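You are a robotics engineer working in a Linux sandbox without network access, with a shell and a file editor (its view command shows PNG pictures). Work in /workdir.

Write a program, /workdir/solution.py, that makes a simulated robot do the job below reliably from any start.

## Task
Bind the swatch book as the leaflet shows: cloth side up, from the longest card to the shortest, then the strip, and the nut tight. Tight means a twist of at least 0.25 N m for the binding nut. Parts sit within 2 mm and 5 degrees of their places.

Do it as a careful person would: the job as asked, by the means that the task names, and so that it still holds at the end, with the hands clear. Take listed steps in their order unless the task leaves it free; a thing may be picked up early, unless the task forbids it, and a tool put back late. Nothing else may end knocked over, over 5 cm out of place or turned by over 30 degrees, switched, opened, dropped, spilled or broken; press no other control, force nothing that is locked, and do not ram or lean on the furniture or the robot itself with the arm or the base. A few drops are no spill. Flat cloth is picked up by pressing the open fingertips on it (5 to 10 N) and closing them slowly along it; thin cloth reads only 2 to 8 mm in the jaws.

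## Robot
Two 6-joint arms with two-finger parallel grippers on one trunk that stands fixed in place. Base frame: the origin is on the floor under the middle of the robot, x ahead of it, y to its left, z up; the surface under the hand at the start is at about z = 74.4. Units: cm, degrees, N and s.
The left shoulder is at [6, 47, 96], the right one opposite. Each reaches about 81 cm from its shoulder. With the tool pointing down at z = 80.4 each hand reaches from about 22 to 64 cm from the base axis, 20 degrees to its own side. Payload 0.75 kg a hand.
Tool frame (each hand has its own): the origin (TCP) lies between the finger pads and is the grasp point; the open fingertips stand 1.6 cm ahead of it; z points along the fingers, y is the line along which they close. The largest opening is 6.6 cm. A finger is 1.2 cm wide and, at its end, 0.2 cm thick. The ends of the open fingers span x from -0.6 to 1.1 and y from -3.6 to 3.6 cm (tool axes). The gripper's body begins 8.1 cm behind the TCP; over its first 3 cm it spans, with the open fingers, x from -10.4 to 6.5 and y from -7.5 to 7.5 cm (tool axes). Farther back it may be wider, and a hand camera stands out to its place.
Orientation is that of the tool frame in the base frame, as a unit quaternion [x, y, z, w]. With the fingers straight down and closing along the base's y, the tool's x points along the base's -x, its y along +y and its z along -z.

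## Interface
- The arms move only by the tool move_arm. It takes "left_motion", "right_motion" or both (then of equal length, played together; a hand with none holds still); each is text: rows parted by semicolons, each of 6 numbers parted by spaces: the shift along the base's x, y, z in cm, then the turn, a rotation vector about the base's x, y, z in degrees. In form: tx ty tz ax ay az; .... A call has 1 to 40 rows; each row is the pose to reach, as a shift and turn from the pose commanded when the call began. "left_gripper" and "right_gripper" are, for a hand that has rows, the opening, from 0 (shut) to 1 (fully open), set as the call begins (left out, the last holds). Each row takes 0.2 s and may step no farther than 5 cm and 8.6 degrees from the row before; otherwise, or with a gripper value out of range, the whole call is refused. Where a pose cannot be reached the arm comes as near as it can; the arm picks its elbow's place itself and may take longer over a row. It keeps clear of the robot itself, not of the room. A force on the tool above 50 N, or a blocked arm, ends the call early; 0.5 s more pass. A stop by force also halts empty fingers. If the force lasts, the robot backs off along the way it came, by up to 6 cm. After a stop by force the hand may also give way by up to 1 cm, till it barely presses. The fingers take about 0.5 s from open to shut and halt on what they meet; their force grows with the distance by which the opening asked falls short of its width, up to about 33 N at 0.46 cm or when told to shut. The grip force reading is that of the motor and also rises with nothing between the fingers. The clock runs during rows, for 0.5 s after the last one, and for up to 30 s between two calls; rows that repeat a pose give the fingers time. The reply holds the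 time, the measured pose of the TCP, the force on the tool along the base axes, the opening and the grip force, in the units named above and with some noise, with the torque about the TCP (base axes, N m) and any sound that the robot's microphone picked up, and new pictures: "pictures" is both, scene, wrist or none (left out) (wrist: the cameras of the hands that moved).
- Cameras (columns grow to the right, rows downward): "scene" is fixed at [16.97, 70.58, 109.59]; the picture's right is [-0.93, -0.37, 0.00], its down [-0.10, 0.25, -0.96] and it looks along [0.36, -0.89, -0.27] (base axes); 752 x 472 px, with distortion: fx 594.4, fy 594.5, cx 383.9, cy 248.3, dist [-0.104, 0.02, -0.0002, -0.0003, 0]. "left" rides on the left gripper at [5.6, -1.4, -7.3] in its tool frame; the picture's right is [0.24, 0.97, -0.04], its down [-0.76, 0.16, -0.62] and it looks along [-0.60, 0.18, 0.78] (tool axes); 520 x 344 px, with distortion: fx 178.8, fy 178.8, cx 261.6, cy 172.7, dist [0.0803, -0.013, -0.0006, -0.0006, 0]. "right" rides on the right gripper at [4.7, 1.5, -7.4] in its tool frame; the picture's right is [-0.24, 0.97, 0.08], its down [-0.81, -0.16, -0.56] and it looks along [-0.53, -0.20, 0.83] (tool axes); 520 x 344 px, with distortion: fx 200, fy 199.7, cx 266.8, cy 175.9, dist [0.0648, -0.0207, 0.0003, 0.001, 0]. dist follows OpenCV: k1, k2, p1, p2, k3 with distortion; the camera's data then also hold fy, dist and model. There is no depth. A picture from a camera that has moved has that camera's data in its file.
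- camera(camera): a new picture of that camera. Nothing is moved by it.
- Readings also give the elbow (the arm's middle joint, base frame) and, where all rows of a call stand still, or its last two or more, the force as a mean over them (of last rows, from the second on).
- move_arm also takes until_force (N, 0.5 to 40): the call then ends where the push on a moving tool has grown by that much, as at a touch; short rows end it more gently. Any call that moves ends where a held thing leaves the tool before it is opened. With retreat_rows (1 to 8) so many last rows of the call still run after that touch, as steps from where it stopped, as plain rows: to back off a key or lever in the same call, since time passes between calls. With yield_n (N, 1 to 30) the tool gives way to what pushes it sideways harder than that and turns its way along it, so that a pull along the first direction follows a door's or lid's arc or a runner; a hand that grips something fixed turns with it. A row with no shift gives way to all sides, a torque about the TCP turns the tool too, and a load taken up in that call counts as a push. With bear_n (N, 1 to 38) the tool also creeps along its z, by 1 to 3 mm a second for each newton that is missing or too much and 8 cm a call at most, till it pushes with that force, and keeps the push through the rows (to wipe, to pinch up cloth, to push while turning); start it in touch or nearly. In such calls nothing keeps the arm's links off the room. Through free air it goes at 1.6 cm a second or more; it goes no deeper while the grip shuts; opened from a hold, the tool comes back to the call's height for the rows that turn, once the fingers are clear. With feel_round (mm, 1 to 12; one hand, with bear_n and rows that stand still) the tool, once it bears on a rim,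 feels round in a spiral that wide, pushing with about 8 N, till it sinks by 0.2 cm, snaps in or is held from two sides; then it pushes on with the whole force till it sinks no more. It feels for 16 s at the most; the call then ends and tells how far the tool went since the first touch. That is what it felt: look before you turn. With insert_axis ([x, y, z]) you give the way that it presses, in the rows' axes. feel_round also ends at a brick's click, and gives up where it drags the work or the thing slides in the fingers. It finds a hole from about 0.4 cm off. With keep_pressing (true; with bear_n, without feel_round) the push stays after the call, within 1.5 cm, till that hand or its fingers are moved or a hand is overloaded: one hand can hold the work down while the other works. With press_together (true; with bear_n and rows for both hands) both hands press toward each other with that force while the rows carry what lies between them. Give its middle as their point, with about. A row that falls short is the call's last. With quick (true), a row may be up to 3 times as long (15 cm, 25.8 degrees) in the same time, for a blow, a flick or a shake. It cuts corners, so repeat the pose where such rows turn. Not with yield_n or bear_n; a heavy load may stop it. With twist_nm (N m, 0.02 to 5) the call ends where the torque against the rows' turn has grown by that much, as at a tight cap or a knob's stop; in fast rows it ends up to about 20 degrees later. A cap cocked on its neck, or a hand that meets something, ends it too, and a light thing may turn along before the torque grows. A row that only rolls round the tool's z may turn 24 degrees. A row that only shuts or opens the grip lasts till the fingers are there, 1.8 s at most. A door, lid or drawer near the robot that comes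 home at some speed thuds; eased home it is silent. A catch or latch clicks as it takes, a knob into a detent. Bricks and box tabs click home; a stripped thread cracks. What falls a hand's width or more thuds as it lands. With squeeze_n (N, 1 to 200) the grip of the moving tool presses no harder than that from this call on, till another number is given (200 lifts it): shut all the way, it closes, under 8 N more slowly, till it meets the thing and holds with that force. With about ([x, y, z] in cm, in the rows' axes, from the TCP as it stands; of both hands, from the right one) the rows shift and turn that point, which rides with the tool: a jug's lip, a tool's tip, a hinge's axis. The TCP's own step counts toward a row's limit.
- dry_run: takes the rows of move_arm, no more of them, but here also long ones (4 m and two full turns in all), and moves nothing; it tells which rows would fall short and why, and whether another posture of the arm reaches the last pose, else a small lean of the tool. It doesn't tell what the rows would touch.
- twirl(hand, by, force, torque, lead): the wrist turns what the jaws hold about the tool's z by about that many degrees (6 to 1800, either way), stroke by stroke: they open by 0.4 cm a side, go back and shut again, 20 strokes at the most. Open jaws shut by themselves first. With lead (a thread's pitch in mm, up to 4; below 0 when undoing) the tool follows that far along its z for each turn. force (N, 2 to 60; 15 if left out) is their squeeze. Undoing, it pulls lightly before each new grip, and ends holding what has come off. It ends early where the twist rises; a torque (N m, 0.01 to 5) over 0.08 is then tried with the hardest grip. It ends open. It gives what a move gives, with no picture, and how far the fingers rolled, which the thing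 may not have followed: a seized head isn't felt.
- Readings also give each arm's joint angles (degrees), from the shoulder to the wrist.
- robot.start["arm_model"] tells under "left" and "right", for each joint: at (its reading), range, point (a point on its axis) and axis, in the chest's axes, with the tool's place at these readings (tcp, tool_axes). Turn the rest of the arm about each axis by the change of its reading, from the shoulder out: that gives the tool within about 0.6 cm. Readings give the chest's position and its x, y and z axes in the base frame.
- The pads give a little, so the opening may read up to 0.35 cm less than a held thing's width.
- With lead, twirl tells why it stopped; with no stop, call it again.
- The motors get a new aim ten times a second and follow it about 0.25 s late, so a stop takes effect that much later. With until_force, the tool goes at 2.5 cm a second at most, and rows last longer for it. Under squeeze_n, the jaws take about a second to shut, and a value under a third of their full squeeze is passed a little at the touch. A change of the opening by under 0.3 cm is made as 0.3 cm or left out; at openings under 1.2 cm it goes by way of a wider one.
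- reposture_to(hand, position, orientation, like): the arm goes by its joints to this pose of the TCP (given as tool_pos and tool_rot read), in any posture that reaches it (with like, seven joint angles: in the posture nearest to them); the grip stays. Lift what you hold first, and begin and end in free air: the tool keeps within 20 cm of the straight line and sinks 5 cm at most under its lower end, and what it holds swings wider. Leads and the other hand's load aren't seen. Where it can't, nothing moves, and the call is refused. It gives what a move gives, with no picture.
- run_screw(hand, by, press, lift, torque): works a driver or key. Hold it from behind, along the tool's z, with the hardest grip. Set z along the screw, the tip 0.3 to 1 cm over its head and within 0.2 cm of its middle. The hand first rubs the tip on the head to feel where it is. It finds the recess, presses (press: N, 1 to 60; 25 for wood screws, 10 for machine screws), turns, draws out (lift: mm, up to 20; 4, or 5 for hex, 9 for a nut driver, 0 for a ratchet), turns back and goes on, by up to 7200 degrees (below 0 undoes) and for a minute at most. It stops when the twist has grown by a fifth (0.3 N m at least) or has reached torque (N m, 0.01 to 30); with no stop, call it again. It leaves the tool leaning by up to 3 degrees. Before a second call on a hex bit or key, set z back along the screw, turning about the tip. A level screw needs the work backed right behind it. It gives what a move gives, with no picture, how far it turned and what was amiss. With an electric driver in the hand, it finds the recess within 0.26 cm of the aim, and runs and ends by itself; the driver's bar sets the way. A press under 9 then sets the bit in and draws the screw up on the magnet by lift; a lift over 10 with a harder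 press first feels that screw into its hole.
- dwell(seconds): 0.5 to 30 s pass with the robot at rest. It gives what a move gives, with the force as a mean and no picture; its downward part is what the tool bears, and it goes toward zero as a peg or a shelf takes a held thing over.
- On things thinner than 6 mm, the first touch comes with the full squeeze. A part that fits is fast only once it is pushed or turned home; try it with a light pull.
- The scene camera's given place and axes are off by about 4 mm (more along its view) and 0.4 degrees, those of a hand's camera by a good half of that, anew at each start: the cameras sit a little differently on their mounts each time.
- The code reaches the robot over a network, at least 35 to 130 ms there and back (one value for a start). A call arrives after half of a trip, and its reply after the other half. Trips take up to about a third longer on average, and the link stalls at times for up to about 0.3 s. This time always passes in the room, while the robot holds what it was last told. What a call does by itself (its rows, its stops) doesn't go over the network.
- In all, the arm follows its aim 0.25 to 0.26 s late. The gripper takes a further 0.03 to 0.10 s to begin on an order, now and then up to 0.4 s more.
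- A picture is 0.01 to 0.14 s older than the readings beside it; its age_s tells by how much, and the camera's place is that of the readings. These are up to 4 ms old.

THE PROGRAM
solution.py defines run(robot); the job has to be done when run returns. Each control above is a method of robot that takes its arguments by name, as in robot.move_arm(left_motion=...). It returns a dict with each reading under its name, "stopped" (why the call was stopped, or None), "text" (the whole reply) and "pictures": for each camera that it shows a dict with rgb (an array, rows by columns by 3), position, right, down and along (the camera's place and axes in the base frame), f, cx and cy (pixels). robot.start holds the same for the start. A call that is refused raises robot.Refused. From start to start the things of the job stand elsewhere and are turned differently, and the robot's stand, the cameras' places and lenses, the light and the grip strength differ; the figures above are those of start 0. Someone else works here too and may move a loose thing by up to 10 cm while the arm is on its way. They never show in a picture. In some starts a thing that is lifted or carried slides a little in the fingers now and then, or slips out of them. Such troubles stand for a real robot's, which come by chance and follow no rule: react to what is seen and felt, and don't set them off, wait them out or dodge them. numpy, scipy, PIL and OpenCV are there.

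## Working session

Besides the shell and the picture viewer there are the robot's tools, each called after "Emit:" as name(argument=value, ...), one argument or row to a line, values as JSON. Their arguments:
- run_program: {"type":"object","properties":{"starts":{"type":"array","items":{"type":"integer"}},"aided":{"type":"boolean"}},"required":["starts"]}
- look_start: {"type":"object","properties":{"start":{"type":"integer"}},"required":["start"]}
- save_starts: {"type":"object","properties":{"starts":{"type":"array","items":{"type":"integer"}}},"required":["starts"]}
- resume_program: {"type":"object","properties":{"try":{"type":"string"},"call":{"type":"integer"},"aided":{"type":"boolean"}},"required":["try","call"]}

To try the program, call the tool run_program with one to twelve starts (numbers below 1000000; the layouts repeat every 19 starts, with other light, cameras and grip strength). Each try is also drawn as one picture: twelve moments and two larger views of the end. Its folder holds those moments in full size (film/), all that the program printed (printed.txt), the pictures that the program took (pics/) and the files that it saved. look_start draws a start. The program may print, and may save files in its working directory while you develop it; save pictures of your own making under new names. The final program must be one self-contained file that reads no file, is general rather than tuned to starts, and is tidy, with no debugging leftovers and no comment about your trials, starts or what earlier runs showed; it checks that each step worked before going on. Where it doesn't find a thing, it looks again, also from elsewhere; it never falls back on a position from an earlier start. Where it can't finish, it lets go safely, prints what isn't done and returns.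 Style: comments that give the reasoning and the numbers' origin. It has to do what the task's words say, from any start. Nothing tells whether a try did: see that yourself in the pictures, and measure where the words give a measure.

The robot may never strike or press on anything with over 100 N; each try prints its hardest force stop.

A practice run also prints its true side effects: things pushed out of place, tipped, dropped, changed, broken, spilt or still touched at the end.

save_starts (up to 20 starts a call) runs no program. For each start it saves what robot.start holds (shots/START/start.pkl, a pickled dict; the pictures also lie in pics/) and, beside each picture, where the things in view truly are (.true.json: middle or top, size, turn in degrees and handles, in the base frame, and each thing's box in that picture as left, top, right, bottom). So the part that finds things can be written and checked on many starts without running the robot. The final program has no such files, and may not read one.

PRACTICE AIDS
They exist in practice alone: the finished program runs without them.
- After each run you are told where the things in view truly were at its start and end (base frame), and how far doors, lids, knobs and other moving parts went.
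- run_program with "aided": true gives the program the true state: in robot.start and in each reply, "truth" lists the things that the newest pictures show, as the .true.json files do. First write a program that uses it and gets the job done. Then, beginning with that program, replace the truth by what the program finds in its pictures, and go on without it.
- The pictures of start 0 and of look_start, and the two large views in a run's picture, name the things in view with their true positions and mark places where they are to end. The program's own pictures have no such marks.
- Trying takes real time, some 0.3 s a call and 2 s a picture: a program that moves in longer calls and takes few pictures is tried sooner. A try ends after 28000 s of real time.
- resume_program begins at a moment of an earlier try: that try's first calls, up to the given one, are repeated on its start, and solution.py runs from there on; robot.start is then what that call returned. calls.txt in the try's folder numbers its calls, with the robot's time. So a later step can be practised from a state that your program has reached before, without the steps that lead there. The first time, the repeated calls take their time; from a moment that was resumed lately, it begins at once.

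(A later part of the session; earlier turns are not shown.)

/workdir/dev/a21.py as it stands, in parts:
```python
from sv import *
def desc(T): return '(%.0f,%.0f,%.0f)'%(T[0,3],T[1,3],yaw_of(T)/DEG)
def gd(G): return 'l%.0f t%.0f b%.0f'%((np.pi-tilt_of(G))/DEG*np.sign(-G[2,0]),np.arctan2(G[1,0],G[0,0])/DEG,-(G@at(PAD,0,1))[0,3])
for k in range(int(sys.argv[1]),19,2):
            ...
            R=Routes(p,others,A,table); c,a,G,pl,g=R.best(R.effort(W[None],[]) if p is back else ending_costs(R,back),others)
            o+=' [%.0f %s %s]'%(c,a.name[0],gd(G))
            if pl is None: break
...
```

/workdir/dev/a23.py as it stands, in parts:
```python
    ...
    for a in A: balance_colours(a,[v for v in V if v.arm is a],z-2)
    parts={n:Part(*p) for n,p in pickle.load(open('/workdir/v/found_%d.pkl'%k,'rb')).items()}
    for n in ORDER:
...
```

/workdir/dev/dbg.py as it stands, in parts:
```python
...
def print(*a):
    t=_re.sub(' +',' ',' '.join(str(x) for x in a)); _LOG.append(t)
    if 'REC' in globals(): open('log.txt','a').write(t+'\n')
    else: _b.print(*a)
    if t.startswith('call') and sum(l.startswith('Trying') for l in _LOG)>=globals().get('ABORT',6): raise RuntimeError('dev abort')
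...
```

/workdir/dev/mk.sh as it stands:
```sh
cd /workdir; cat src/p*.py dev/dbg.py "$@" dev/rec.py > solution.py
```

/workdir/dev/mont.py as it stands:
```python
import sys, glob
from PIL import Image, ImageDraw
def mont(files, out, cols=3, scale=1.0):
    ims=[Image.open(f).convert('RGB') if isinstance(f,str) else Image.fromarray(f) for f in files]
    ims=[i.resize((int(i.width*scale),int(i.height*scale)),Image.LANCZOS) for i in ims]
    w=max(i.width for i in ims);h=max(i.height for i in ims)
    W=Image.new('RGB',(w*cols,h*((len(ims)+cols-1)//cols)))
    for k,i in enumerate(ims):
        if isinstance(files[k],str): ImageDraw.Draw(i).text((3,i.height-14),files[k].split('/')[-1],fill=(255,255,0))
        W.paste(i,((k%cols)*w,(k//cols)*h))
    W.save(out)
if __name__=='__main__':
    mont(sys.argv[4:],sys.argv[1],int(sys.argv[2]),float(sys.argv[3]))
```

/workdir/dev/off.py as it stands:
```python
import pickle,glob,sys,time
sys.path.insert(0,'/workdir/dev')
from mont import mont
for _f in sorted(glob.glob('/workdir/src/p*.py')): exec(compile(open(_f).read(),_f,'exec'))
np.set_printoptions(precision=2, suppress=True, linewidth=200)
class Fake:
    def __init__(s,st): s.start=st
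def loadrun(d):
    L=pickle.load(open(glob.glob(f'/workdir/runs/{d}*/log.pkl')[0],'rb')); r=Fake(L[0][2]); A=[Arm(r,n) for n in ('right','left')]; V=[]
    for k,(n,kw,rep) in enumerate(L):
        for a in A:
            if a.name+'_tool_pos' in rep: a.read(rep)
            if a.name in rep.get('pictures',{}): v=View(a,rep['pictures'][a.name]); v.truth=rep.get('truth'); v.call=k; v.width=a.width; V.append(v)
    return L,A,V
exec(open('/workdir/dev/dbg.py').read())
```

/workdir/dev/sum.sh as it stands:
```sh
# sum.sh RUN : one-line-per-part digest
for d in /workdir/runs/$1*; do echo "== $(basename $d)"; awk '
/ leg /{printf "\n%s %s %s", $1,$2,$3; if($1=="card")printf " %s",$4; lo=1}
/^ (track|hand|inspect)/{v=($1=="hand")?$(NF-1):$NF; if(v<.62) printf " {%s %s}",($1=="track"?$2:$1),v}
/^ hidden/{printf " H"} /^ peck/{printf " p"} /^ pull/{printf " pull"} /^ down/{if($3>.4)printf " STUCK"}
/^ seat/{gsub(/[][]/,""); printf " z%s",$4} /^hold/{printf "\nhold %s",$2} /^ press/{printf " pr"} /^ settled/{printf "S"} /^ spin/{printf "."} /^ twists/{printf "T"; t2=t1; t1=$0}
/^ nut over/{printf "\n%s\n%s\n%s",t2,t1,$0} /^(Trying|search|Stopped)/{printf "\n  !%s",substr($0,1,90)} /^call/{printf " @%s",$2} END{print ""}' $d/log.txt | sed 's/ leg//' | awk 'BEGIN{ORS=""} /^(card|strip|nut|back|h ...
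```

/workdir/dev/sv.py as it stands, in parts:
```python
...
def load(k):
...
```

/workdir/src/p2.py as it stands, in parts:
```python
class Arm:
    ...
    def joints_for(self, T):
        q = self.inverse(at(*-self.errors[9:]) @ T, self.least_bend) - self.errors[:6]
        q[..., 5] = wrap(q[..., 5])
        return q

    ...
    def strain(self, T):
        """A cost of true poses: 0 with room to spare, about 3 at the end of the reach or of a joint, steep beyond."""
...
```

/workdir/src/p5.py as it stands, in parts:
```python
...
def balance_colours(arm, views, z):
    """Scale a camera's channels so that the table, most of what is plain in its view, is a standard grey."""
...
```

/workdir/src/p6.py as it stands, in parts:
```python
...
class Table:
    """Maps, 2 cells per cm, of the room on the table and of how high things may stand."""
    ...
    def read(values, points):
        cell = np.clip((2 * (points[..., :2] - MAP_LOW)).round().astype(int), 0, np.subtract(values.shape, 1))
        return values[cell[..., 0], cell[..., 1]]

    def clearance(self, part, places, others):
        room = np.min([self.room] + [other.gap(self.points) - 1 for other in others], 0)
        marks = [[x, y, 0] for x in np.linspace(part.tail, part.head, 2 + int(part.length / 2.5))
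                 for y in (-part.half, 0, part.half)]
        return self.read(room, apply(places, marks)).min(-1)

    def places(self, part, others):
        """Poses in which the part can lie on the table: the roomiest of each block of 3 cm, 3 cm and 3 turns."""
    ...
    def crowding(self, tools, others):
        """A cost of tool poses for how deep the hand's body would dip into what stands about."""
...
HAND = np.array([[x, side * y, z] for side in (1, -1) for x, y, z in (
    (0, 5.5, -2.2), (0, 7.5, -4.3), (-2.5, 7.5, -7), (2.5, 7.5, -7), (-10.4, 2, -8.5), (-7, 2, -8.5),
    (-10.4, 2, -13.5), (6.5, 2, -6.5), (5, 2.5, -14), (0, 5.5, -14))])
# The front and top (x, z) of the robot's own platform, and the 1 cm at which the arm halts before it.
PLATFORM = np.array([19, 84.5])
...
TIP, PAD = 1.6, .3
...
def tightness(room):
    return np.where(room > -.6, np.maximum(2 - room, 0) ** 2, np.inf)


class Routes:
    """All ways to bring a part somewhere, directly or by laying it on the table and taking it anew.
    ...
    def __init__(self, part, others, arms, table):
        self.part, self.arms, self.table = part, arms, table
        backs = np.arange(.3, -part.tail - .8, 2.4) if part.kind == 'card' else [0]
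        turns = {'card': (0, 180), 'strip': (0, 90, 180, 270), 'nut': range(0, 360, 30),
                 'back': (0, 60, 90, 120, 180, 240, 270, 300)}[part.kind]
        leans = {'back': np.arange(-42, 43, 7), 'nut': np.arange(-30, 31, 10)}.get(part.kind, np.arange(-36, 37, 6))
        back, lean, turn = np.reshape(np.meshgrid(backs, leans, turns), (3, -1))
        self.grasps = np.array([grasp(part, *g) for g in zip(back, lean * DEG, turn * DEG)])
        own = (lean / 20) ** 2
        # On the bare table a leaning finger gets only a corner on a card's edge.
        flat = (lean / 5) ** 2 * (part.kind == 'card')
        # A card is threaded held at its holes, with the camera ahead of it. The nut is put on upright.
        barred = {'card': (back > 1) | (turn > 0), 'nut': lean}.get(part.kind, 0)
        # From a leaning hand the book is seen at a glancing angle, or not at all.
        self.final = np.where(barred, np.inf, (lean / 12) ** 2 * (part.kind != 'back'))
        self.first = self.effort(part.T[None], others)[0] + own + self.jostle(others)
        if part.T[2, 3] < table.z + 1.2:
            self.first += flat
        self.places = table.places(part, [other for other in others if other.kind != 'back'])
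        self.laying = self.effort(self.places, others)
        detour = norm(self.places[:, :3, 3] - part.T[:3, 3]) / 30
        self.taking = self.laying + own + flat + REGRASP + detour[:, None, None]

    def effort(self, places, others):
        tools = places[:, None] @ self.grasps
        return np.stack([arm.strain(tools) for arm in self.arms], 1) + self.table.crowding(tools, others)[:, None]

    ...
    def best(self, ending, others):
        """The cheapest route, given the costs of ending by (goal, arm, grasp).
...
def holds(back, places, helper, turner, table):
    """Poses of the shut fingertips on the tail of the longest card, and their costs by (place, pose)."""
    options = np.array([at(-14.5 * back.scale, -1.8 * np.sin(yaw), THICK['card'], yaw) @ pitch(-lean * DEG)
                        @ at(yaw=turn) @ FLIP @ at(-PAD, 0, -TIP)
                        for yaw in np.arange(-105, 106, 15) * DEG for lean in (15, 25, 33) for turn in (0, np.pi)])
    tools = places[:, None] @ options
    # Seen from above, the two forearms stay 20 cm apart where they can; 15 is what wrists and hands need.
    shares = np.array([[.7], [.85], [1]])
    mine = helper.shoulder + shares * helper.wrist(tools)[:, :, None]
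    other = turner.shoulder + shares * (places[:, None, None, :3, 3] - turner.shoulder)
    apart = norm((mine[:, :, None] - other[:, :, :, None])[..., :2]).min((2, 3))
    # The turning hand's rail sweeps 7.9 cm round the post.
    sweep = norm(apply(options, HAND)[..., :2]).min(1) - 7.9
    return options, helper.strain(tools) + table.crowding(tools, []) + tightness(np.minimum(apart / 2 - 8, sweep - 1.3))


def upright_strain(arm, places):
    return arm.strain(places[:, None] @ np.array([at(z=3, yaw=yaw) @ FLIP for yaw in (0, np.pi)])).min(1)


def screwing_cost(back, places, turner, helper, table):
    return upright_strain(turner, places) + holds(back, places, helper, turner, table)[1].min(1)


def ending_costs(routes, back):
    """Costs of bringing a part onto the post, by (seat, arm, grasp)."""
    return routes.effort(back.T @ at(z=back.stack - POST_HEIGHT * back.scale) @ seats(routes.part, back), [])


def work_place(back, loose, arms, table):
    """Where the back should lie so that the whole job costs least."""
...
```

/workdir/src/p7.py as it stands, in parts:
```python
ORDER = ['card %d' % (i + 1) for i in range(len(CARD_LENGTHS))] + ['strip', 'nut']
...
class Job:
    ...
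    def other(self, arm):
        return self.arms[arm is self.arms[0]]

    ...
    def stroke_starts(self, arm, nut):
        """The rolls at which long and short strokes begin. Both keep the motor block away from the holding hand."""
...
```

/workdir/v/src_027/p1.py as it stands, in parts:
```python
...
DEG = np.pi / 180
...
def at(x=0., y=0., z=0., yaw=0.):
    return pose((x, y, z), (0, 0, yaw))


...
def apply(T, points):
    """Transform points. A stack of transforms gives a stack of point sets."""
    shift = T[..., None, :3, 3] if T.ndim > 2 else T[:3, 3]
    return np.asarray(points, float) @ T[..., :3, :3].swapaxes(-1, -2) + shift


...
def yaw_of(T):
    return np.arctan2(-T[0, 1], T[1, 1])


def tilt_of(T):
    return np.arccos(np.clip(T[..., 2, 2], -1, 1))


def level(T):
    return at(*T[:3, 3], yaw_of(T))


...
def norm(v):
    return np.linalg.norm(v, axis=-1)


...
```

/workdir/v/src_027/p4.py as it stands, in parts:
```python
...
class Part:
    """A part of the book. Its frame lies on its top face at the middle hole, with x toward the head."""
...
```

```bash
cd /workdir && cat > dev/t_plan.py <<'E'
from sv import *
def desc(T): return '(%.0f,%.0f,%.0f)'%(T[0,3],T[1,3],yaw_of(T)/DEG)
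def gd(G): return 'l%.0f t%.0f b%.0f'%((np.pi-tilt_of(G))/DEG*np.sign(-G[2,0]),np.arctan2(G[1,0],G[0,0])/DEG,-(G@at(PAD,0,1))[0,3])
for k in range(int(sys.argv[1]),19,2):
    A,V,T,P=load(k); z=np.median(P[:,2])
    for a in A: balance_colours(a,[v for v in V if v.arm is a],z-2)
    parts={n:Part(*p) for n,p in pickle.load(open('/workdir/v/found_%d.pkl'%k,'rb')).items()}
    for p in parts.values(): p.T=level(p.T)
    back=parts['back']; loose=[parts[n] for n in ORDER]
    t0=time.time(); table=Table(V,back,loose)
    W=work_place(back,loose,A,table); head='%d book %s -> %s room %.1f %.0fs'%(k,desc(back.T),desc(W),table.clearance(back,W[None],loose)[0],time.time()-t0)
    out=[]
    for i,p in enumerate([back]+loose):
        if p is back and np.allclose(W,p.T): continue
        others=loose if p is back else [back]+loose[i:]; o=p.name[-2:]+':'
        for leg in range(4):
            R=Routes(p,others,A,table); c,a,G,pl,g=R.best(R.effort(W[None],[]) if p is back else ending_costs(R,back),others)
            o+=' [%.0f %s %s]'%(c,a.name[0],gd(G))
            if pl is None: break
            p.T=pl
        if p is back: p.T=W
        else: p.height=p.thick+back.stack; back.layers.append(p)
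        out.append(o.replace(' l0','').replace(' l-0','').replace(' t0','').replace(' b0','').replace(' b-0','').replace(' t-0',''))
    job=Job.__new__(Job); job.arms,job.back,job.table=A,back,table
    arm=min(A,key=lambda a: screwing_cost(back,back.T[None],a,job.other(a),table)[0]); h=job.other(arm)
    O,C=holds(back,back.T[None],h,arm,table); h.q=h.joints_for(back.T@O[C.argmin()])
    print(head,'screw %.1f'%screwing_cost(back,back.T[None],arm,h,table)[0],arm.name,'\n   ',' '.join(out)); job.stroke_starts(arm,loose[-1])
E
cd dev; export OMP_NUM_THREADS=1 OPENBLAS_NUM_THREADS=1; (python3 t_plan.py 0 > /tmp/o0 2>&1 &) ; python3 t_plan.py 1 > /tmp/o1 2>&1; sleep 25; cat /tmp/o0 /tmp/o1
```

```text
1 book (30,-5,-161) -> (30,-5,-161) room 2.0 21s screw 0.0 right 
     1: [0 l]  2: [0 r]  3: [0 l]  4: [0 l]  5: [0 r]  6: [0 l] ip: [0 r] ut: [0 r]
  rolls [-165. -150.] [4. 5. 4. 5. 5. 4. 3. 4. 4. 4. 4. 5. 3. 3. 3. 4. 5. 4. 3. 4. 4. 4. 5.] 0.10
3 book (59,4,-2) -> (36,0,-144) room 0.5 18s screw 0.0 right 
    ck: [5 l l-42]  1: [6 l t180 b10] [0 l]  2: [0 r]  3: [5 l t180 b10] [0 l]  4: [0 l]  5: [5 r l-6 b5] [0 r]  6: [0 l] ip: [0 r] ut: [0 r]
  rolls [-165. -165.] [6. 6. 6. 7. 5. 5. 5. 5. 5. 6. 5. 4. 4. 3. 4. 5. 5. 5. 5. 5. 5. 6. 6.] 0.11
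5 book (51,-11,15) -> (36,0,84) room 1.5 18s screw 0.0 left 
    ck: [0 r]  1: [0 l]  2: [0 r]  3: [6 l l6 t180 b10] [0 l]  4: [5 l t180] [0 l]  5: [0 r]  6: [3 l l-6] ip: [0 r] ut: [0 r]
  rolls [-165. -150.] [6. 6. 6. 6. 7. 6. 5. 5. 5. 5. 5. 5. 3. 2. 2. 3. 5. 5. 5. 5. 5. 5. 5.] 0.13
7 book (56,-8,2) -> (39,0,90) room 0.5 17s screw 0.0 left 
    ck: [1 r l-21]  1: [5 l b10] [0 l]  2: [0 r]  3: [6 l l-18 b10] [0 l]  4: [1 l]  5: [0 r]  6: [0 l] ip: [0 r t180] ut: [0 l]
  rolls [-165. -165.] [5. 5. 5. 5. 5. 5. 4. 4. 4. 4. 4. 4. 4. 3. 3. 4. 4. 4. 4. 4. 4. 4. 4.] 0.11
9 book (42,9,9) -> (25,8,180) room 2.0 19s screw 0.1 left 
    ck: [0 l]  1: [1 r l-6]  2: [0 l]  3: [0 l l-6]  4: [1 r]  5: [0 l l-6]  6: [0 r] ip: [0 l] ut: [0 r]
  rolls [-120.  -75.] [-11. -11. -11.   4.   4.   4.   3.   3.   2.   4.   4. -10. -11. -11. -11.   4.   4.   4.   5.   5.   5.   5.   5.] 0.09
11 book (45,-8,-10) -> (26,-6,162) room 2.5 15s screw 0.0 left 
    ck: [0 r]  1: [0 l]  2: [5 r b5] [0 r]  3: [0 l]  4: [5 l b5] [0 l]  5: [0 r]  6: [4 l l6 t180] [0 l] ip: [0 r] ut: [0 r]
  rolls [ 45. 120.] [-5. -3.  5.  5.  4.  5.  5.  3.  4.  4.  5.  4. -5. -3.  5.  5.  4.  5.  5.  6.  6.  5.  6.] 0.11
13 book (35,-3,-159) -> (35,-3,-159) room 5.1 21s screw 0.0 right 
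     1: [0 l]  2: [0 r]  3: [0 l]  4: [0 l]  5: [2 r l12]  6: [0 l] ip: [1 r l6 t90] ut: [0 r]
  rolls [-165. -165.] [5. 5. 5. 6. 5. 4. 4. 4. 4. 5. 5. 3. 3. 3. 3. 5. 5. 4. 4. 4. 4. 5. 6.] 0.04
15 book (46,6,-2) -> (29,2,-174) room 0.8 19s screw 0.0 right 
    ck: [0 l]  1: [5 r b12] [0 r]  2: [0 l]  3: [4 r l-18]  4: [0 r]  5: [0 l]  6: [0 r] ip: [0 l] ut: [0 r]
  rolls [-165. -135.] [5. 5. 5. 5. 5. 6. 4. 4. 4. 4. 4. 5. 5. 3. 3. 2. 4. 6. 4. 4. 4. 4. 4.] 0.02
17 book (58,5,3) -> (35,2,-162) room 0.4 15s screw 0.0 right 
    ck: [4 l l-35]  1: [2 l l-12]  2: [0 r]  3: [0 l l6]  4: [0 l]  5: [4 r l18]  6: [0 l] ip: [0 r] ut: [0 r]
  rolls [-165. -150.] [6. 6. 6. 6. 6. 6. 5. 5. 5. 5. 6. 5. 4. 4. 4. 4. 6. 6. 5. 5. 5. 5. 6.] 0.06
```

```bash
cd /workdir && sleep 15; cat /tmp/o0
```

```text
0 book (55,-2,-4) -> (37,-3,-174) room 1.0 14s screw 3.0 right 
    ck: [8 r l-28 t60] [0 r]  1: [5 r b12] [0 r]  2: [1 l l6]  3: [0 r]  4: [0 r]  5: [6 l l-6 b5] [1 l]  6: [0 r] ip: [3 l l-12] ut: [0 r]
  rolls [-165. -150.] [4. 4. 4. 5. 4. 3. 3. 3. 4. 5. 5. 4. 4. 2. 2. 2. 3. 3. 3. 3. 4. 5. 4.] 0.09
2 book (55,4,-13) -> (32,11,156) room 1.9 22s screw 0.0 left 
    ck: [1 l l-21]  1: [0 l]  2: [1 l l-6]  3: [0 l]  4: [0 l]  5: [5 l l24]  6: [0 l] ip: [3 r l18 t90] ut: [7 r] [0 l]
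  rolls [ 15. 135.] [6. 6. 4. 4. 5. 4. 4. 5. 4. 3. 3. 3. 5. 5. 4. 4. 5. 4. 4. 5. 5. 5. 6.] 0.02
4 book (53,-14,-18) -> (33,2,90) room 1.0 22s screw 0.0 left 
    ck: [0 r t90]  1: [4 l l18]  2: [0 r]  3: [25 r l-36 b8] [0 l]  4: [2 r l-6]  5: [0 r]  6: [0 l] ip: [0 r] ut: [0 r t30]
  rolls [-165. -165.] [6. 5. 6. 5. 6. 6. 5. 4. 5. 4. 5. 5. 4. 3. 3. 3. 5. 6. 5. 4. 5. 4. 5.] 0.05
6 book (55,-0,23) -> (34,-3,168) room 2.0 15s screw 0.0 left 
    ck: [3 r l-28]  1: [0 l]  2: [0 r]  3: [0 l]  4: [0 l]  5: [0 r l-6]  6: [0 l] ip: [0 r] ut: [0 r t60]
  rolls [-15. 120.] [5. 5. 5. 5. 4. 5. 5. 4. 4. 4. 5. 4. 5. 5. 5. 5. 4. 5. 5. 6. 6. 5. 6.] 0.03
8 book (53,4,-5) -> (34,-1,-156) room 2.6 19s screw 0.0 right 
    ck: [1 l l-21]  1: [0 l]  2: [0 r]  3: [0 l]  4: [0 l]  5: [2 r l12]  6: [0 l] ip: [0 r l6 t90] ut: [0 r]
  rolls [-165. -165.] [5. 5. 5. 6. 5. 4. 4. 5. 4. 5. 5. 4. 3. 3. 3. 5. 5. 4. 4. 5. 4. 5. 6.] 0.07
10 book (53,8,8) -> (35,1,-84) room -0.5 16s screw 0.0 right 
    ck: [0 l l-14 t-90]  1: [6 r l-18 b12] [0 r]  2: [0 l]  3: [0 r]  4: [0 r]  5: [0 l l-6]  6: [0 r] ip: [0 l l-6 t180] ut: [0 r]
  rolls [  0. 120.] [5. 4. 4. 4. 4. 5. 4. 3. 3. 3. 3. 5. 5. 4. 4. 4. 4. 5. 6. 5. 5. 5. 5.] 0.07
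12 book (50,1,17) -> (28,2,138) room 2.3 19s screw 0.0 left 
    ck: [1 l l21 t120]  1: [0 l]  2: [0 r]  3: [0 l]  4: [0 l]  5: [0 r]  6: [0 l] ip: [0 r t90] ut: [0 r]
  rolls [ 15. 135.] [5. 6. 5. 4. 5. 4. 4. 5. 5. 3. 3. 3. 4. 4. 5. 4. 5. 4. 4. 5. 5. 5. 6.] 0.15
14 book (48,-6,1) -> (26,-6,174) room 2.1 23s screw 0.0 left 
    ck: [0 r l-7]  1: [0 l]  2: [0 r]  3: [0 r]  4: [0 r]  5: [0 r]  6: [0 r] ip: [0 l] ut: [0 r]
  rolls [ 45. 105.] [1. 2. 5. 4. 4. 5. 4. 4. 3. 4. 4. 5. 1. 2. 5. 4. 4. 5. 6. 6. 5. 6. 5.] 0.02
16 book (42,1,-3) -> (29,-1,-174) room 3.5 21s screw 0.0 right 
    ck: [0 l l-7]  1: [0 l]  2: [0 r]  3: [0 l]  4: [0 l l-6]  5: [0 r]  6: [0 l] ip: [0 r] ut: [0 r]
  rolls [-165. -135.] [6. 5. 5. 5. 5. 6. 5. 4. 5. 4. 4. 5. 5. 3. 3. 3. 4. 6. 5. 4. 5. 4. 4.] 0.01
18 book (25,-0,177) -> (28,0,162) room 4.0 17s screw 0.0 left 
    ck: [0 r t180]  1: [0 r]  2: [3 l l-18]  3: [0 r]  4: [0 r]  5: [0 l]  6: [0 r] ip: [0 l] ut: [5 l l-20 t-60] [0 l]
  rolls [-15. 120.] [5. 5. 5. 5. 4. 4. 5. 4. 4. 3. 4. 4. 5. 5. 5. 5. 4. 4. 5. 6. 6. 5. 6.] 0.03
```

```bash
cd /workdir && cat > dev/ed.py <<'E'
def sub(f,a,b):
    f='/workdir/'+f; s=open(f).read(); assert s.count(a)==1,(f,a,s.count(a)); open(f,'w').write(s.replace(a,b))
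def between(f,a,b,new):
    f='/workdir/'+f; s=open(f).read(); i=s.index(a); j=s.index(b,i); open(f,'w').write(s[:i]+new+s[j:])
E
cd dev && python3 - <<'E'
from ed import *
sub('src/p6.py',"np.arange(.3, -part.tail - .8, 2.4) if","np.linspace(.3, -part.tail - 1, int(part.length / 2.4) + 1) if")
sub('src/p6.py','''    return options, helper.strain(tools) + table.crowding(tools, []) + tightness(np.minimum(apart / 2 - 8, sweep - 1.3))
''','''    room = np.minimum(apart / 2 - 8, sweep - 1.3)
    return options, helper.strain(tools) + table.crowding(tools, []) + tightness(room) + .2 * np.maximum(5 - room, 0)
''')
sub('src/p6.py','''    return upright_strain(turner, places) + holds(back, places, helper, turner, table)[1].min(1)
''','''    cramp = 3 * np.maximum(PLATFORM[0] + RAIL - places[:, 0, 3], 0)
    return upright_strain(turner, places) + cramp + holds(back, places, helper, turner, table)[1].min(1)
''')
sub('src/p6.py','''    # The turning hand's rail sweeps 7.9 cm round the post.
    sweep = norm(apply(options, HAND)[..., :2]).min(1) - 7.9
''','''    sweep = norm(apply(options, HAND)[..., :2]).min(1) - RAIL
''')
sub('src/p6.py','''# The front and top (x, z)''','''RAIL = 7.9  # the radius that the rail sweeps when the hand rolls
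# The front and top (x, z)''')
sub('dev/t_plan.py','range(int(sys.argv[1]),19,2)','map(int,sys.argv[1:])')
E
export OMP_NUM_THREADS=1 OPENBLAS_NUM_THREADS=1; python3 t_plan.py 0 4 9 > /tmp/o0 2>&1 &  python3 t_plan.py 11 14 18 > /tmp/o1 2>&1; wait; cat /tmp/o0 /tmp/o1; sh mk.sh
```

```text
0 book (55,-2,-4) -> (37,-3,-174) room 1.0 14s screw 3.8 right 
    ck: [8 r l-28 t60] [0 r]  1: [5 r b12] [0 r]  2: [1 l l6]  3: [0 r]  4: [0 r]  5: [5 l l-6 b6] [1 l]  6: [0 r] ip: [3 l l-12] ut: [0 r]
  rolls [-165. -150.] [4. 4. 4. 5. 4. 3. 3. 3. 4. 5. 5. 4. 4. 2. 2. 2. 3. 3. 3. 3. 4. 5. 4.] 0.09
4 book (53,-14,-18) -> (33,2,90) room 1.0 21s screw 0.3 left 
    ck: [0 r t90]  1: [4 l l18]  2: [0 r]  3: [8 r l-30 b10] [0 r]  4: [2 r l-6]  5: [0 r]  6: [0 l] ip: [0 r] ut: [0 r t30]
  rolls [-165. -165.] [6. 6. 6. 7. 6. 5. 5. 5. 5. 6. 6. 4. 3. 3. 4. 4. 6. 5. 5. 5. 5. 6. 6.] 0.05
9 book (42,9,9) -> (31,5,174) room 0.5 23s screw 0.6 left 
    ck: [0 l]  1: [1 r l-6]  2: [0 l]  3: [0 r]  4: [0 r]  5: [0 l l-6]  6: [0 r] ip: [0 l] ut: [0 r]
  rolls [-15. 105.] [4. 4. 4. 4. 4. 4. 4. 3. 3. 3. 4. 4. 4. 4. 4. 4. 4. 4. 4. 5. 5. 5. 5.] 0.09
11 book (45,-8,-10) -> (28,-5,138) room 1.6 21s screw 0.0 left 
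    ck: [0 r]  1: [0 l]  2: [5 r b4] [0 r]  3: [0 l]  4: [5 l b4] [0 l]  5: [0 r]  6: [4 l b4] [0 l] ip: [0 r] ut: [0 r]
  rolls [ 30. 135.] [8. 7. 6. 6. 7. 6. 7. 6. 5. 4. 5. 4. 6. 7. 6. 6. 7. 6. 7. 8. 7. 7. 8.] 0.08
14 book (48,-6,1) -> (29,-6,174) room 2.1 26s screw 0.5 left 
    ck: [0 r l-7]  1: [0 l]  2: [0 r]  3: [0 r]  4: [0 r]  5: [0 r]  6: [0 r] ip: [0 l t90] ut: [0 r]
  rolls [-15. 105.] [6. 6. 6. 6. 6. 7. 5. 4. 4. 4. 6. 6. 6. 6. 6. 6. 6. 7. 7. 7. 7. 7. 7.] 0.03
18 book (25,-0,177) -> (27,-6,-144) room 2.2 23s screw 0.0 right 
    ck: [0 r t180]  1: [0 r]  2: [3 l l-18]  3: [0 r]  4: [0 r]  5: [0 l]  6: [0 r] ip: [0 l] ut: [5 l l20 t120] [0 r]
  rolls [-165. -165.] [8. 7. 8. 8. 7. 6. 7. 6. 7. 8. 6. 5. 5. 5. 5. 7. 7. 6. 7. 6. 7. 8. 8.] 0.09
```

Emit:
run_program(
  starts=[4,0],
  aided=true,
)

```text
start 4: the program ran to its end; ended at 868 s after 599 calls; force stops 0; side effects: none; picture: runs/028_start4/film.png
truly, at the start (base frame, cm): swatch book back middle [46.1, -11.9, 76.0], turned -108.0 degrees; green satin swatch middle [59.6, 2.5, 75.8], turned 73.0 degrees; cream cotton swatch middle [40.0, -20.3, 75.8], turned -107.0 degrees; red satin swatch middle [58.9, -7.4, 75.8], turned -108.0 degrees; grey wool swatch middle [44.2, -2.5, 75.8], turned -109.0 degrees; purple lining swatch middle [55.5, -23.9, 75.8], turned 85.0 degrees; black crepe swatch middle [44.9, 7.0, 75.8], turned 64.0 degrees; binding strip middle [51.9, -31.3, 76.1], turned 173.0 degrees; binding nut middle [42.4, -41.7, 74.7], turned 174.0 degrees; card rest middle [45.5, -26.3, 74.8], turned -104.0 degrees; orange tray middle [41.3, -52.2, 75.3], turned -84.0 degrees; card rest middle [53.5, -0.5, 74.8], turned -108.0 degrees
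truly, at the end (base frame, cm): swatch book back middle [32.5, -3.2, 76.0], turned -2.0 degrees; green satin swatch middle [32.6, -2.8, 74.6], turned -1.0 degrees; cream cotton swatch middle [32.6, -1.9, 74.9], turned -1.0 degrees; red satin swatch middle [32.6, -0.9, 75.2], turned -1.0 degrees; grey wool swatch middle [32.6, 0.0, 75.5], turned -1.0 degrees; purple lining swatch middle [32.6, 1.0, 75.7], turned -1.0 degrees; black crepe swatch middle [32.7, 1.9, 76.0], turned -2.0 degrees; binding strip middle [32.7, 3.7, 76.5], turned 178.0 degrees; binding nut middle [32.7, 3.8, 77.6], turned 175.0 degrees; nozzle slider middle [45.4, 33.8, 75.3], turned -142.0 degrees; card rest middle [45.5, -26.3, 74.8], turned -104.0 degrees; orange tray middle [41.3, -52.2, 75.3], turned -84.0 degrees; chalk jar middle [49.3, 26.4, 76.4], turned -57.0 degrees; tension nut middle [26.3, -66.5, 74.7], turned -47.0 degrees; jar lid middle [54.6, 22.5, 75.2], turned -52.0 degrees; puffer bulb middle [59.3, 31.6, 76.8], turned -106.0 degrees
VERDICT ok [] ['The swatch book is bound.']

start 0: the program ran to its end; ended at 998 s after 701 calls; force stops 0; side effects: none; picture: runs/028_start0/film.png
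truly, at the start (base frame, cm): swatch book back middle [48.1, -1.4, 76.6], turned -94.0 degrees; green satin swatch middle [55.0, -11.3, 76.3], turned -87.0 degrees; cream cotton swatch middle [43.7, 16.6, 76.3], turned 85.0 degrees; red satin swatch middle [57.8, -19.5, 76.3], turned 102.0 degrees; grey wool swatch middle [43.6, -19.8, 76.3], turned -87.0 degrees; purple lining swatch middle [58.8, 16.5, 76.3], turned -73.0 degrees; black crepe swatch middle [41.1, -11.3, 76.3], turned 97.0 degrees; binding strip middle [55.3, 7.7, 76.5], turned -88.0 degrees; binding nut middle [45.9, -27.9, 75.1], turned -15.0 degrees; card rest middle [50.6, -15.6, 75.3], turned -87.0 degrees; card rest middle [50.0, 11.9, 75.3], turned -88.0 degrees; orange tray middle [56.3, -37.5, 75.7], turned -29.0 degrees
truly, at the end (base frame, cm): swatch book back middle [44.1, -1.3, 76.6], turned 104.0 degrees; green satin swatch middle [43.8, -1.4, 75.1], turned 104.0 degrees; cream cotton swatch middle [42.7, -1.5, 75.4], turned 105.0 degrees; red satin swatch middle [41.8, -1.9, 75.7], turned 104.0 degrees; grey wool swatch middle [40.8, -2.1, 76.0], turned 104.0 degrees; purple lining swatch middle [39.8, -2.4, 76.3], turned 104.0 degrees; black crepe swatch middle [38.8, -2.6, 76.6], turned 104.0 degrees; binding strip middle [36.8, -3.1, 77.2], turned -76.0 degrees; binding nut middle [36.8, -3.1, 78.3], turned 99.0 degrees; jar lid middle [52.8, 33.7, 75.6], turned -106.0 degrees; puffer bulb middle [53.6, 43.9, 77.4], turned -92.0 degrees; card rest middle [50.6, -15.6, 75.3], turned -87.0 degrees; orange tray middle [56.3, -37.5, 75.7], turned -29.0 degrees; card rest middle [50.0, 11.9, 75.3], turned -88.0 degrees
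VERDICT ok ['stopped in row 6 (right hand): the held thing '] ['The swatch book is bound.']
```

```bash
cd /workdir; sh dev/sum.sh 028; for r in 028_start4 028_start0; do grep -A200 '^hold ' runs/$r/log.txt | grep -v 'track' | cut -c1-150 | awk '/spin/{n++} n<2||n>12'; done
```

```text
== 028_start0
 | back 7.7 | back 0.0 | card 1 5.1 | card 1 0.0 p z0.12 | card 2 1.5 p p p p p z0.07 | card 3 0.0
  !Trying again: stopped in row 6 (right hand): the held thing left the tool; the commanded p @240
  !search card 3 None [ 52.73 -20.64 76.12 -0. -0. -167.52] | card 3 0.0 p z0.18 | card 4 0.0 p z0.19 | card 5 6.3 | card 5 1.9 p z0.1 | card 6 0.0 p z0.13 | strip 3.1 p p z0.01 | nut 0.0 p p pull z0.92 | hold 3.6 prS.S........S..........S...STT
 twists [0.09 0.15 0.24 0.37 0.34 0.42] 2.42 angle before 347
 twists [0.43 0.39] 2.45 angle before 359
 nut over strip 0.11
== 028_start4
 | back 0.0 | card 1 3.8 {hand 0.59} {hand 0.55} p {hand 0.54} z0.09 | card 2 0.0 p z0.08 | card 3 8.1 | card 3 0.0 {hand 0.61} p p z0.1 | card 4 2.0 p p z0.07 | card 5 0.0 p z0.07 | card 6 0.0 {hand 0.61} p p p p p p z0.09 | strip 0.0 p p p z0.1 | nut 0.0 p p pull z0.44 | hold 0.2 prS. {back 0.61}....S.........S..STTTTT {inspect 0.61}
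 twists [0.15 0.27 0.33 0.21 0.13 0.04] 2.25 angle before 179
 twists [0.02 0.18 0.29 0.21 0.11 0.03] 2.25 angle before 182
 nut over strip -0.60
hold 0.2 [-14.85 0. 1.48 -0. -33. -0. ]
 press -0.4 [0.4 0.36 0.64] [-5.9, -6.6, 13.6]
 rolls [-165. -165.] [6. 6. 6. 6. 6. 5. 5. 5. 5. 5. 5. 5. 4. 3. 4. 4. 5. 5. 5. 5. 5. 5. 5.] 0.10
 off [ 0.5 0.38 -2.34] [32.93 3.58 88.53]
 settled [ 0. -0.01 0.02]
 true [-0.04 0.04 4.38] seen [0. 0. 4.5] book [ 0.19 -0.06 -0. ]
 spin [0.] 0.09 2.27
 off [ 0.15 -0.09 -0.05] [32.73 3.61 89.34]
 spin [-0.04 0.03 -0.03 -0.04] 0.11 2.21
 off [ 0.08 -0.13 -0.22] [32.69 3.65 89.79]
 spin [0.01 0. 0.01 0.02] 0.12 2.21
 off [ 0.08 -0.07 -0.28] [32.75 3.66 89.26]
 settled [-0.04 0.05 -0.03]
 true [-0.04 -0.08 3.88] seen [0. 0. 4.03] book [ 0.23 -0.09 0.01]
 spin [ 0. 0.01 -0.03 0.02] 0.12 2.21
 off [ 0.18 -0.28 -0.07] [32.43 3.68 90.63]
 spin [-0.03 0.02 0.1 0.15] 0.12 2.21
 off [ 0.18 -0.15 -0.09] [32.71 3.7 89.48]
 settled [-0.01 -0.03 0.09]
 true [0.06 0.02 3.88] seen [0. 0. 3.98] book [ 0.19 -0.04 -0. ]
 twists [0.12 0.16 0.2 0.2 0.22 0.31] 2.23 angle before 145
 off [-0.07 0.16 0.02] [33.06 3.69 88.08]
 twists [0.28 0.24 0.15 0.05 0.05 0.14] 2.23 angle before 170
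 off [ 0.12 -0.17 0.04] [32.87 3.7 88.7 ]
 twists [ 0.31 0.26 0.25 0.12 0.07 -0.04] 2.23 angle before 171
 off [0.08 0.05 0.01] [32.96 3.7 88.27]
 twists [0.15 0.27 0.33 0.21 0.13 0.04] 2.25 angle before 179
 off [0.05 0.05 0.01] [32.96 3.73 88.33]
 twists [0.02 0.18 0.29 0.21 0.11 0.03] 2.25 angle before 182
 inspect 0.61
 true [0.06 0.04 3.88] seen [ 0.13 -0.39 3.19] book [ 0.23 -0.02 0.05]
 nut over strip -0.60
The swatch book is bound.
hold 3.6 [ -15.11 -2.34 1.81 30.13 23.12 -101.72]
 press -0.4 [ 0.25 -0.18 0.75] [-8.2, 6.1, 8.0]
 rolls [-165. -150.] [4. 4. 5. 4. 4. 3. 3. 4. 5. 5. 5. 5. 3. 2. 2. 2. 4. 3. 3. 4. 5. 5. 4.] 0.12
 off [-0.06 -0.23 -2.23] [ 37.24 -3.19 -164.25]
 settled [ 0.03 -0.08 0.04]
 true [-0.04 0.03 4.98] seen [0. 0. 4.9] book [-0.02 -0.11 -0.1 ]
 spin [0.] 0.12 2.42
 off [ 0.52 -0.09 -0.2 ] [ 37.14 -3.33 -164.05]
 settled [-0.04 0.08 0.05]
 true [-0.04 0.03 4.98] seen [-0. 0. 4.87] book [-0.11 -0.15 -0.09]
 spin [-0.02 0.01 -0.02 0.03] 0.12 2.39
 off [ 0.2 0.1 -0.01] [ 36.92 -3.63 -163.89]
 spin [-0.01 0.02 0.04 -0. ] 0.12 2.39
 off [ 0.3 -0.02 -0.14] [ 36.89 -3.72 -163.68]
 spin [-0.01 -0. 0.02 -0. ] 0.12 2.39
 off [ 0.3 0.08 -0.16] [ 36.86 -3.61 -163.94]
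 spin [-0.01 0.01 -0.04 0.02] 0.12 2.39
 off [ 0.14 0.22 -0.21] [ 36.83 -3.48 -164.48]
 spin [-0.01 0.01 -0.02 0.01] 0.12 2.39
 off [ 0.35 -0.06 -0.23] [ 36.94 -3.64 -164.01]
 spin [-0.03 0. 0.04 0.03] 0.12 2.39
 off [ 0.26 0.02 -0.24] [ 36.89 -3.55 -164.39]
 spin [-0.06 -0.03 -0.02 -0.03] 0.12 2.39
 off [ 0.23 0.05 -0.29] [ 36.88 -3.54 -164.34]
 settled [-0.13 -0.09 0.03]
 true [-0.07 -0.06 4.38] seen [ 0. -0. 4.27] book [-0.07 -0.06 -0.09]
 spin [-0.03 0.04 -0.04 0.02] 0.12 2.42
 off [ 0.21 -0.32 -0.11] [ 36.87 -4.04 -163.01]
 spin [-0.03 0.02 -0.03 0.01] 0.12 2.39
 off [ 0.1 0.15 -0.14] [ 36.69 -3.5 -165.2 ]
 spin [-0.03 0.01 0.1 0.42] 0.12 2.42
 off [ 0.18 0.03 -0.12] [ 36.73 -3.51 -164.81]
 settled [-0.04 0.01 -0.04]
 true [-0.07 0.07 4.28] seen [0. 0. 4.18] book [-0.09 -0.16 -0.11]
 twists [0.09 0.15 0.24 0.37 0.34 0.42] 2.42 angle before 347
 off [-0.09 -0.06 -0.03] [ 36.68 -3.41 -165.35]
 twists [0.43 0.39] 2.45 angle before 359
 inspect 0.84
 true [-0.02 -0.02 4.18] seen [0.05 0.02 4.24] book [ 0.07 -0.08 -0.18]
 nut over strip 0.11
The swatch book is bound.
```

View /workdir/runs/028_start4/film.png

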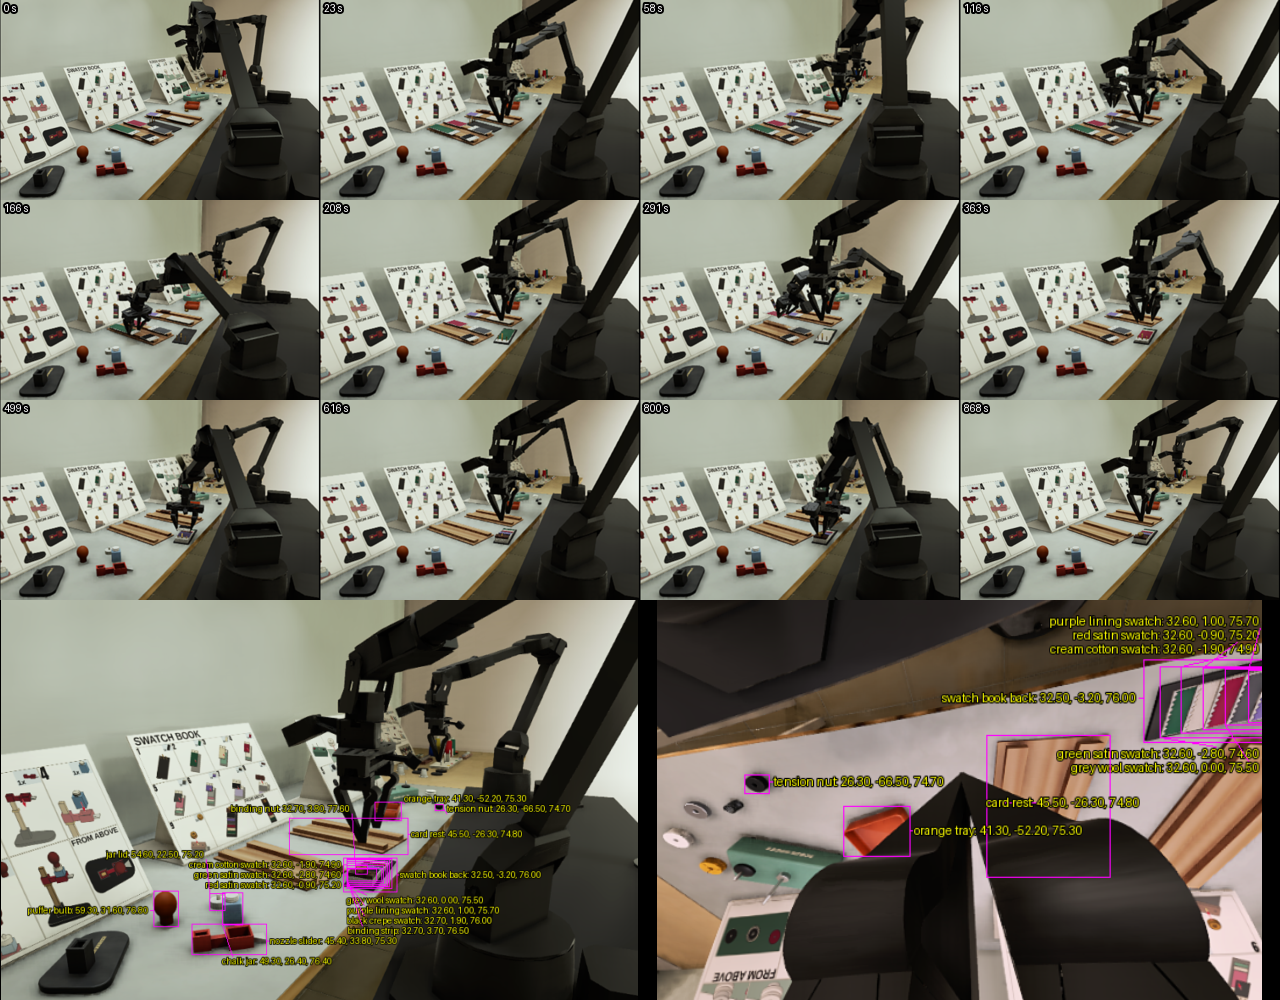

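```bash
cd /workdir && awk '/^card 6 leg/{p=1} /^nut leg/{p=0} p' runs/028_start4/log.txt | cut -c1-110; echo; awk '/^card 2 leg/{p=1} /^card 3 leg/{p=0} p' runs/028_start0/log.txt | cut -c1-110; ls runs/028_start4/d0*.jpg | tail -1; cat dev/m.py
```

```text
card 6 leg 0.0 left [-0.6 0. 0.91 -0. 0. 0. ] False call 288
 track card 6 [ 0.03 -0.01 0.01 -0.44] 0.90
 track card 6 [ 0.01 -0.03 0.01 -0.1 ] 0.90
 track card 6 [-0. -0. 0.02 0.02] 0.89
 err [-0.01 0.04 -0. ] [1.6, -1.2, 2.7] lack 0.00
 hand [ 0.06 -0.14 0.16 0.06 -0.61 -0.89] 0.73 5.23
 hand [-0.01 -0.02 -0.01 0.25 0.67 -0.34] 0.61 5.23
 track back [0.07 0.01 0.02 0.06] 0.93
 hand [-0.1 -0.02 -0.21 0.67 5.73 -0.07] 0.71 5.23
 track back [-0.02 -0.04 0.02 -0.09] 0.89
 peck [-0.2 -0.05 -0.21] [-2.6, 2.7, 5.4]
 peck [-0.24 -0.07 -0.22] [-5.4, 8.0, 10.0]
 hand [ 0.05 0.01 0.18 -0.52 -6.61 0.19] 0.77 5.23
 track back [-0.01 -0.02 0. -0.16] 0.75
 true [-0.19 -0.05 3.67] seen [-0.17 -0.04 3.87] book [ 0.3 -0.03 0. ]
 hand [-0.06 -0.01 -0.15 0.38 5.18 -0.02] 0.75 5.23
 track back [-0.03 -0.01 0.02 -0. ] 0.88
 peck [-0.21 -0.05 -0.15] [-1.8, 1.0, 4.7]
 peck [-0.23 -0.06 -0.15] [-4.1, 2.8, 9.8]
 hand [ 0.03 0.01 0.13 -0.43 -5.24 0.12] 0.79 5.23
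 track back [-0.02 -0.02 0.01 0.01] 0.75
 true [-0.19 0.01 3.67] seen [-0.18 -0.03 3.87] book [ 0.22 -0.08 0.01]
 hand [-0.02 -0.01 -0.08 0.14 3.43 -0.06] 0.79 5.23
 track back [-0.04 -0.01 0.03 -0.05] 0.90
 peck [ 0.15 0.1 -0.5 ] [-1.5, 0.9, 3.3]
 peck [ 0.28 0.05 -1.01] [-4.7, 8.2, 2.0]
 hand [-0. -0. 0.02 -0.42 -2.67 0. ] 0.77 5.23
 track back [0.18 0.08 0.01 0.3 ] 0.77
 true [0.11 0.01 2.87] seen [ 0.09 -0.02 2.9 ] book [ 0.24 -0.04 0.01]
 down -1.23 -0.02
 inspect 0.86
 true [ 0.01 -0.08 1.77] seen [-0.03 -0.01 1.79] book [ 0.32 -0.02 0.06]
 seat [-0.03 -0.01 0.09 0.28 -0.5 -0.18]
strip leg 0.0 right [-0.3 0. 0.94 -0. 0. 0. ] False call 341
 track strip [-0.02 0.09 0. -0.5 ] 0.81
 track strip [0.01 0.01 0.01 0.11] 0.83
 track strip [-0. -0. 0.01 -0.01] 0.84
 err [-0.03 0.06 -0. ] [-5.7, -2.4, 3.4] lack 0.00
 hand [ 0.05 -0.06 0. -0.03 -0.86 -0.05] 0.84 5.23
 hand [ 0. -0. 0.01 -0.07 1.76 0.07] 0.70 5.23
 track back [-0.08 -0.02 -0. 0.05] 0.89
 hand [ 0.04 -0. 0.03 -0.07 -0.54 0.06] 0.90 5.23
 track back [-0.05 0.02 -0.02 -0.01] 0.84
 peck [-0.1 -0.1 -0.1] [-4.2, -6.7, 7.0]
 peck [ 0.01 -0.14 -0.11] [-6.6, -10.9, 12.2]
 hand [-0.01 0. 0.01 -0.07 1.19 0.13] 0.86 5.23
 track back [ 0.14 -0.06 -0.02 -0.1 ] 0.82
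 true [-0.24 -0.12 4.3 ] seen [-0.12 -0.08 4.26] book [ 0.26 -0.21 -0.02]
 hand [ 0.01 0. -0. -0.13 -1.36 -0.01] 0.87 5.23
 track back [ 0.01 -0.01 -0.02 -0.03] 0.84
 peck [ 0.01 0.05 -0.63] [0.6, 2.6, 4.0]
 hand [-0.02 -0. -0.01 -0.1 1.46 0.05] 0.80 5.23
 track back [-0.01 0.01 -0.03 0.05] 0.82
 true [-0.04 0.08 3.8 ] seen [0.01 0.04 3.72] book [ 0.26 -0.11 -0.03]
 down -1.13 -0.11
 down -1.62 0.01
 inspect 0.73
 true [-0.04 -0.14 2.6 ] seen [ 0.02 -0.01 2.57] book [ 0.37 -0.15 -0.03]
 seat [ 0.02 -0.01 0.1 -1.4 -1.02 0.19]

card 2 leg 1.5 left [-0.49 0. 0.92 -0. 6. 0. ] False call 153
 track card 2 [-0.02 -0.03 -0.01 0.13] 0.75
 track card 2 [-0.03 -0. 0. -0.03] 0.74
 track card 2 [ 0.04 0.02 0.01 -0.01] 0.69
 err [0.01 0.01 0.03] [-4.8, 6.9, 3.1] lack 0.00
 hand [ 0.01 0.03 0.12 0.68 -0.56 0.35] 0.65 5.7
 hand [ 0.01 0. 0.02 -0.25 -0.1 0.02] 0.67 5.7
 track back [-0. -0.03 0.03 -0.42] 0.95
 hand [ 0.01 -0. -0.01 0.17 0.06 0.02] 0.66 5.7
 track back [-0.02 -0.07 0.01 0.38] 0.88
 peck [ 0.08 0.23 -0.04] [10.5, -16.7, -0.2]
 hand [-0.01 0. 0.01 0.01 -0.1 0.01] 0.69 5.7
 track back [-0.01 -0.01 0.01 0.09] 0.90
 true [0.06 0.26 4.21] seen [0.08 0.23 4.19] book [ 0.05 0.03 -0.23]
 hand [ 0.01 -0.01 0.01 0.12 -0.05 -0.04] 0.67 5.7
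 track back [ 0.03 0.03 0.02 -0.17] 0.88
 peck [-0.04 0.13 -0.02] [-8.6, 15.0, 3.1]
 hand [-0. 0. -0. -0.06 0.03 0.03] 0.67 5.7
 track back [-0.03 -0.02 0.01 0.28] 0.85
 true [-0.07 0.2 4.21] seen [-0.01 0.15 4.21] book [ 0.06 0.02 -0.22]
 hand [ 0. 0. -0. 0.09 -0.02 0.01] 0.68 5.7
 track back [ 0.03 0.09 0.02 -0.09] 0.89
 peck [ 0.19 -0.06 -0.04] [-9.4, 14.0, 8.0]
 hand [-0.01 0. -0. -0.1 -0.02 0.03] 0.69 5.7
 track back [-0.07 0. 0.01 0.21] 0.80
 true [ 0.25 -0.11 4.31] seen [ 0.25 -0.05 4.19] book [ 0.03 0.04 -0.13]
 hand [ 0.01 -0. -0. -0. -0.01 -0.03] 0.67 5.7
 track back [0.01 0.11 0.02 0.03] 0.88
 peck [-0.28 -0.09 -0.08] [2.0, -2.0, 8.0]
 hand [-0.01 -0. 0.01 0.09 -1.18 0.03] 0.68 5.7
 track back [-0.07 0.08 0.01 0.19] 0.87
 true [-0.19 -0.07 4.21] seen [-0.23 -0.14 4.16] book [ 0.05 -0.02 -0.12]
 hand [ 0.01 0. 0.01 0.02 -0.02 -0.06] 0.68 5.7
 track back [ 0.04 0.03 0.02 -0.13] 0.90
 peck [-0.06 0.09 -0.51] [1.2, 0.1, -0.2]
 hand [-0. 0. 0. -0.1 -0.05 0.05] 0.69 5.7
 track back [-0.01 0.04 0.01 0.25] 0.77
 true [-0.1 0.08 3.71] seen [-0.05 0.05 3.73] book [-0. 0.02 -0.23]
 down -1.23 -0.20
 down -1.96 -0.01
 down -2.70 0.09
 inspect 0.71
 true [-0.03 -0.05 0.71] seen [-0.05 -0.01 0.68] book [-0.04 0.03 -0.15]
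 seat [-0.05 -0.01 0.07 -0.12 -0.82 0.28]
runs/028_start4/d046.jpg
import sys,glob,cv2
from mont import mont
d=glob.glob(f'/workdir/runs/{sys.argv[1]}*')[0]; N=sys.argv[2:]
ims=[cv2.imread(f'{d}/d{int(n):03d}.jpg')[...,::-1] for n in N]
k=1 if len(N)==1 else .75 if len(N)<=4 else .5
mont([cv2.resize(i,None,fx=k,fy=k,interpolation=cv2.INTER_AREA) for i in ims],'/workdir/v/a.png',1 if k==1 else 2 if k==.75 else 3)
```

```bash
cd /workdir/dev && python3 m.py 028_start4 46 45 29 30
```

```text
(no output)
```

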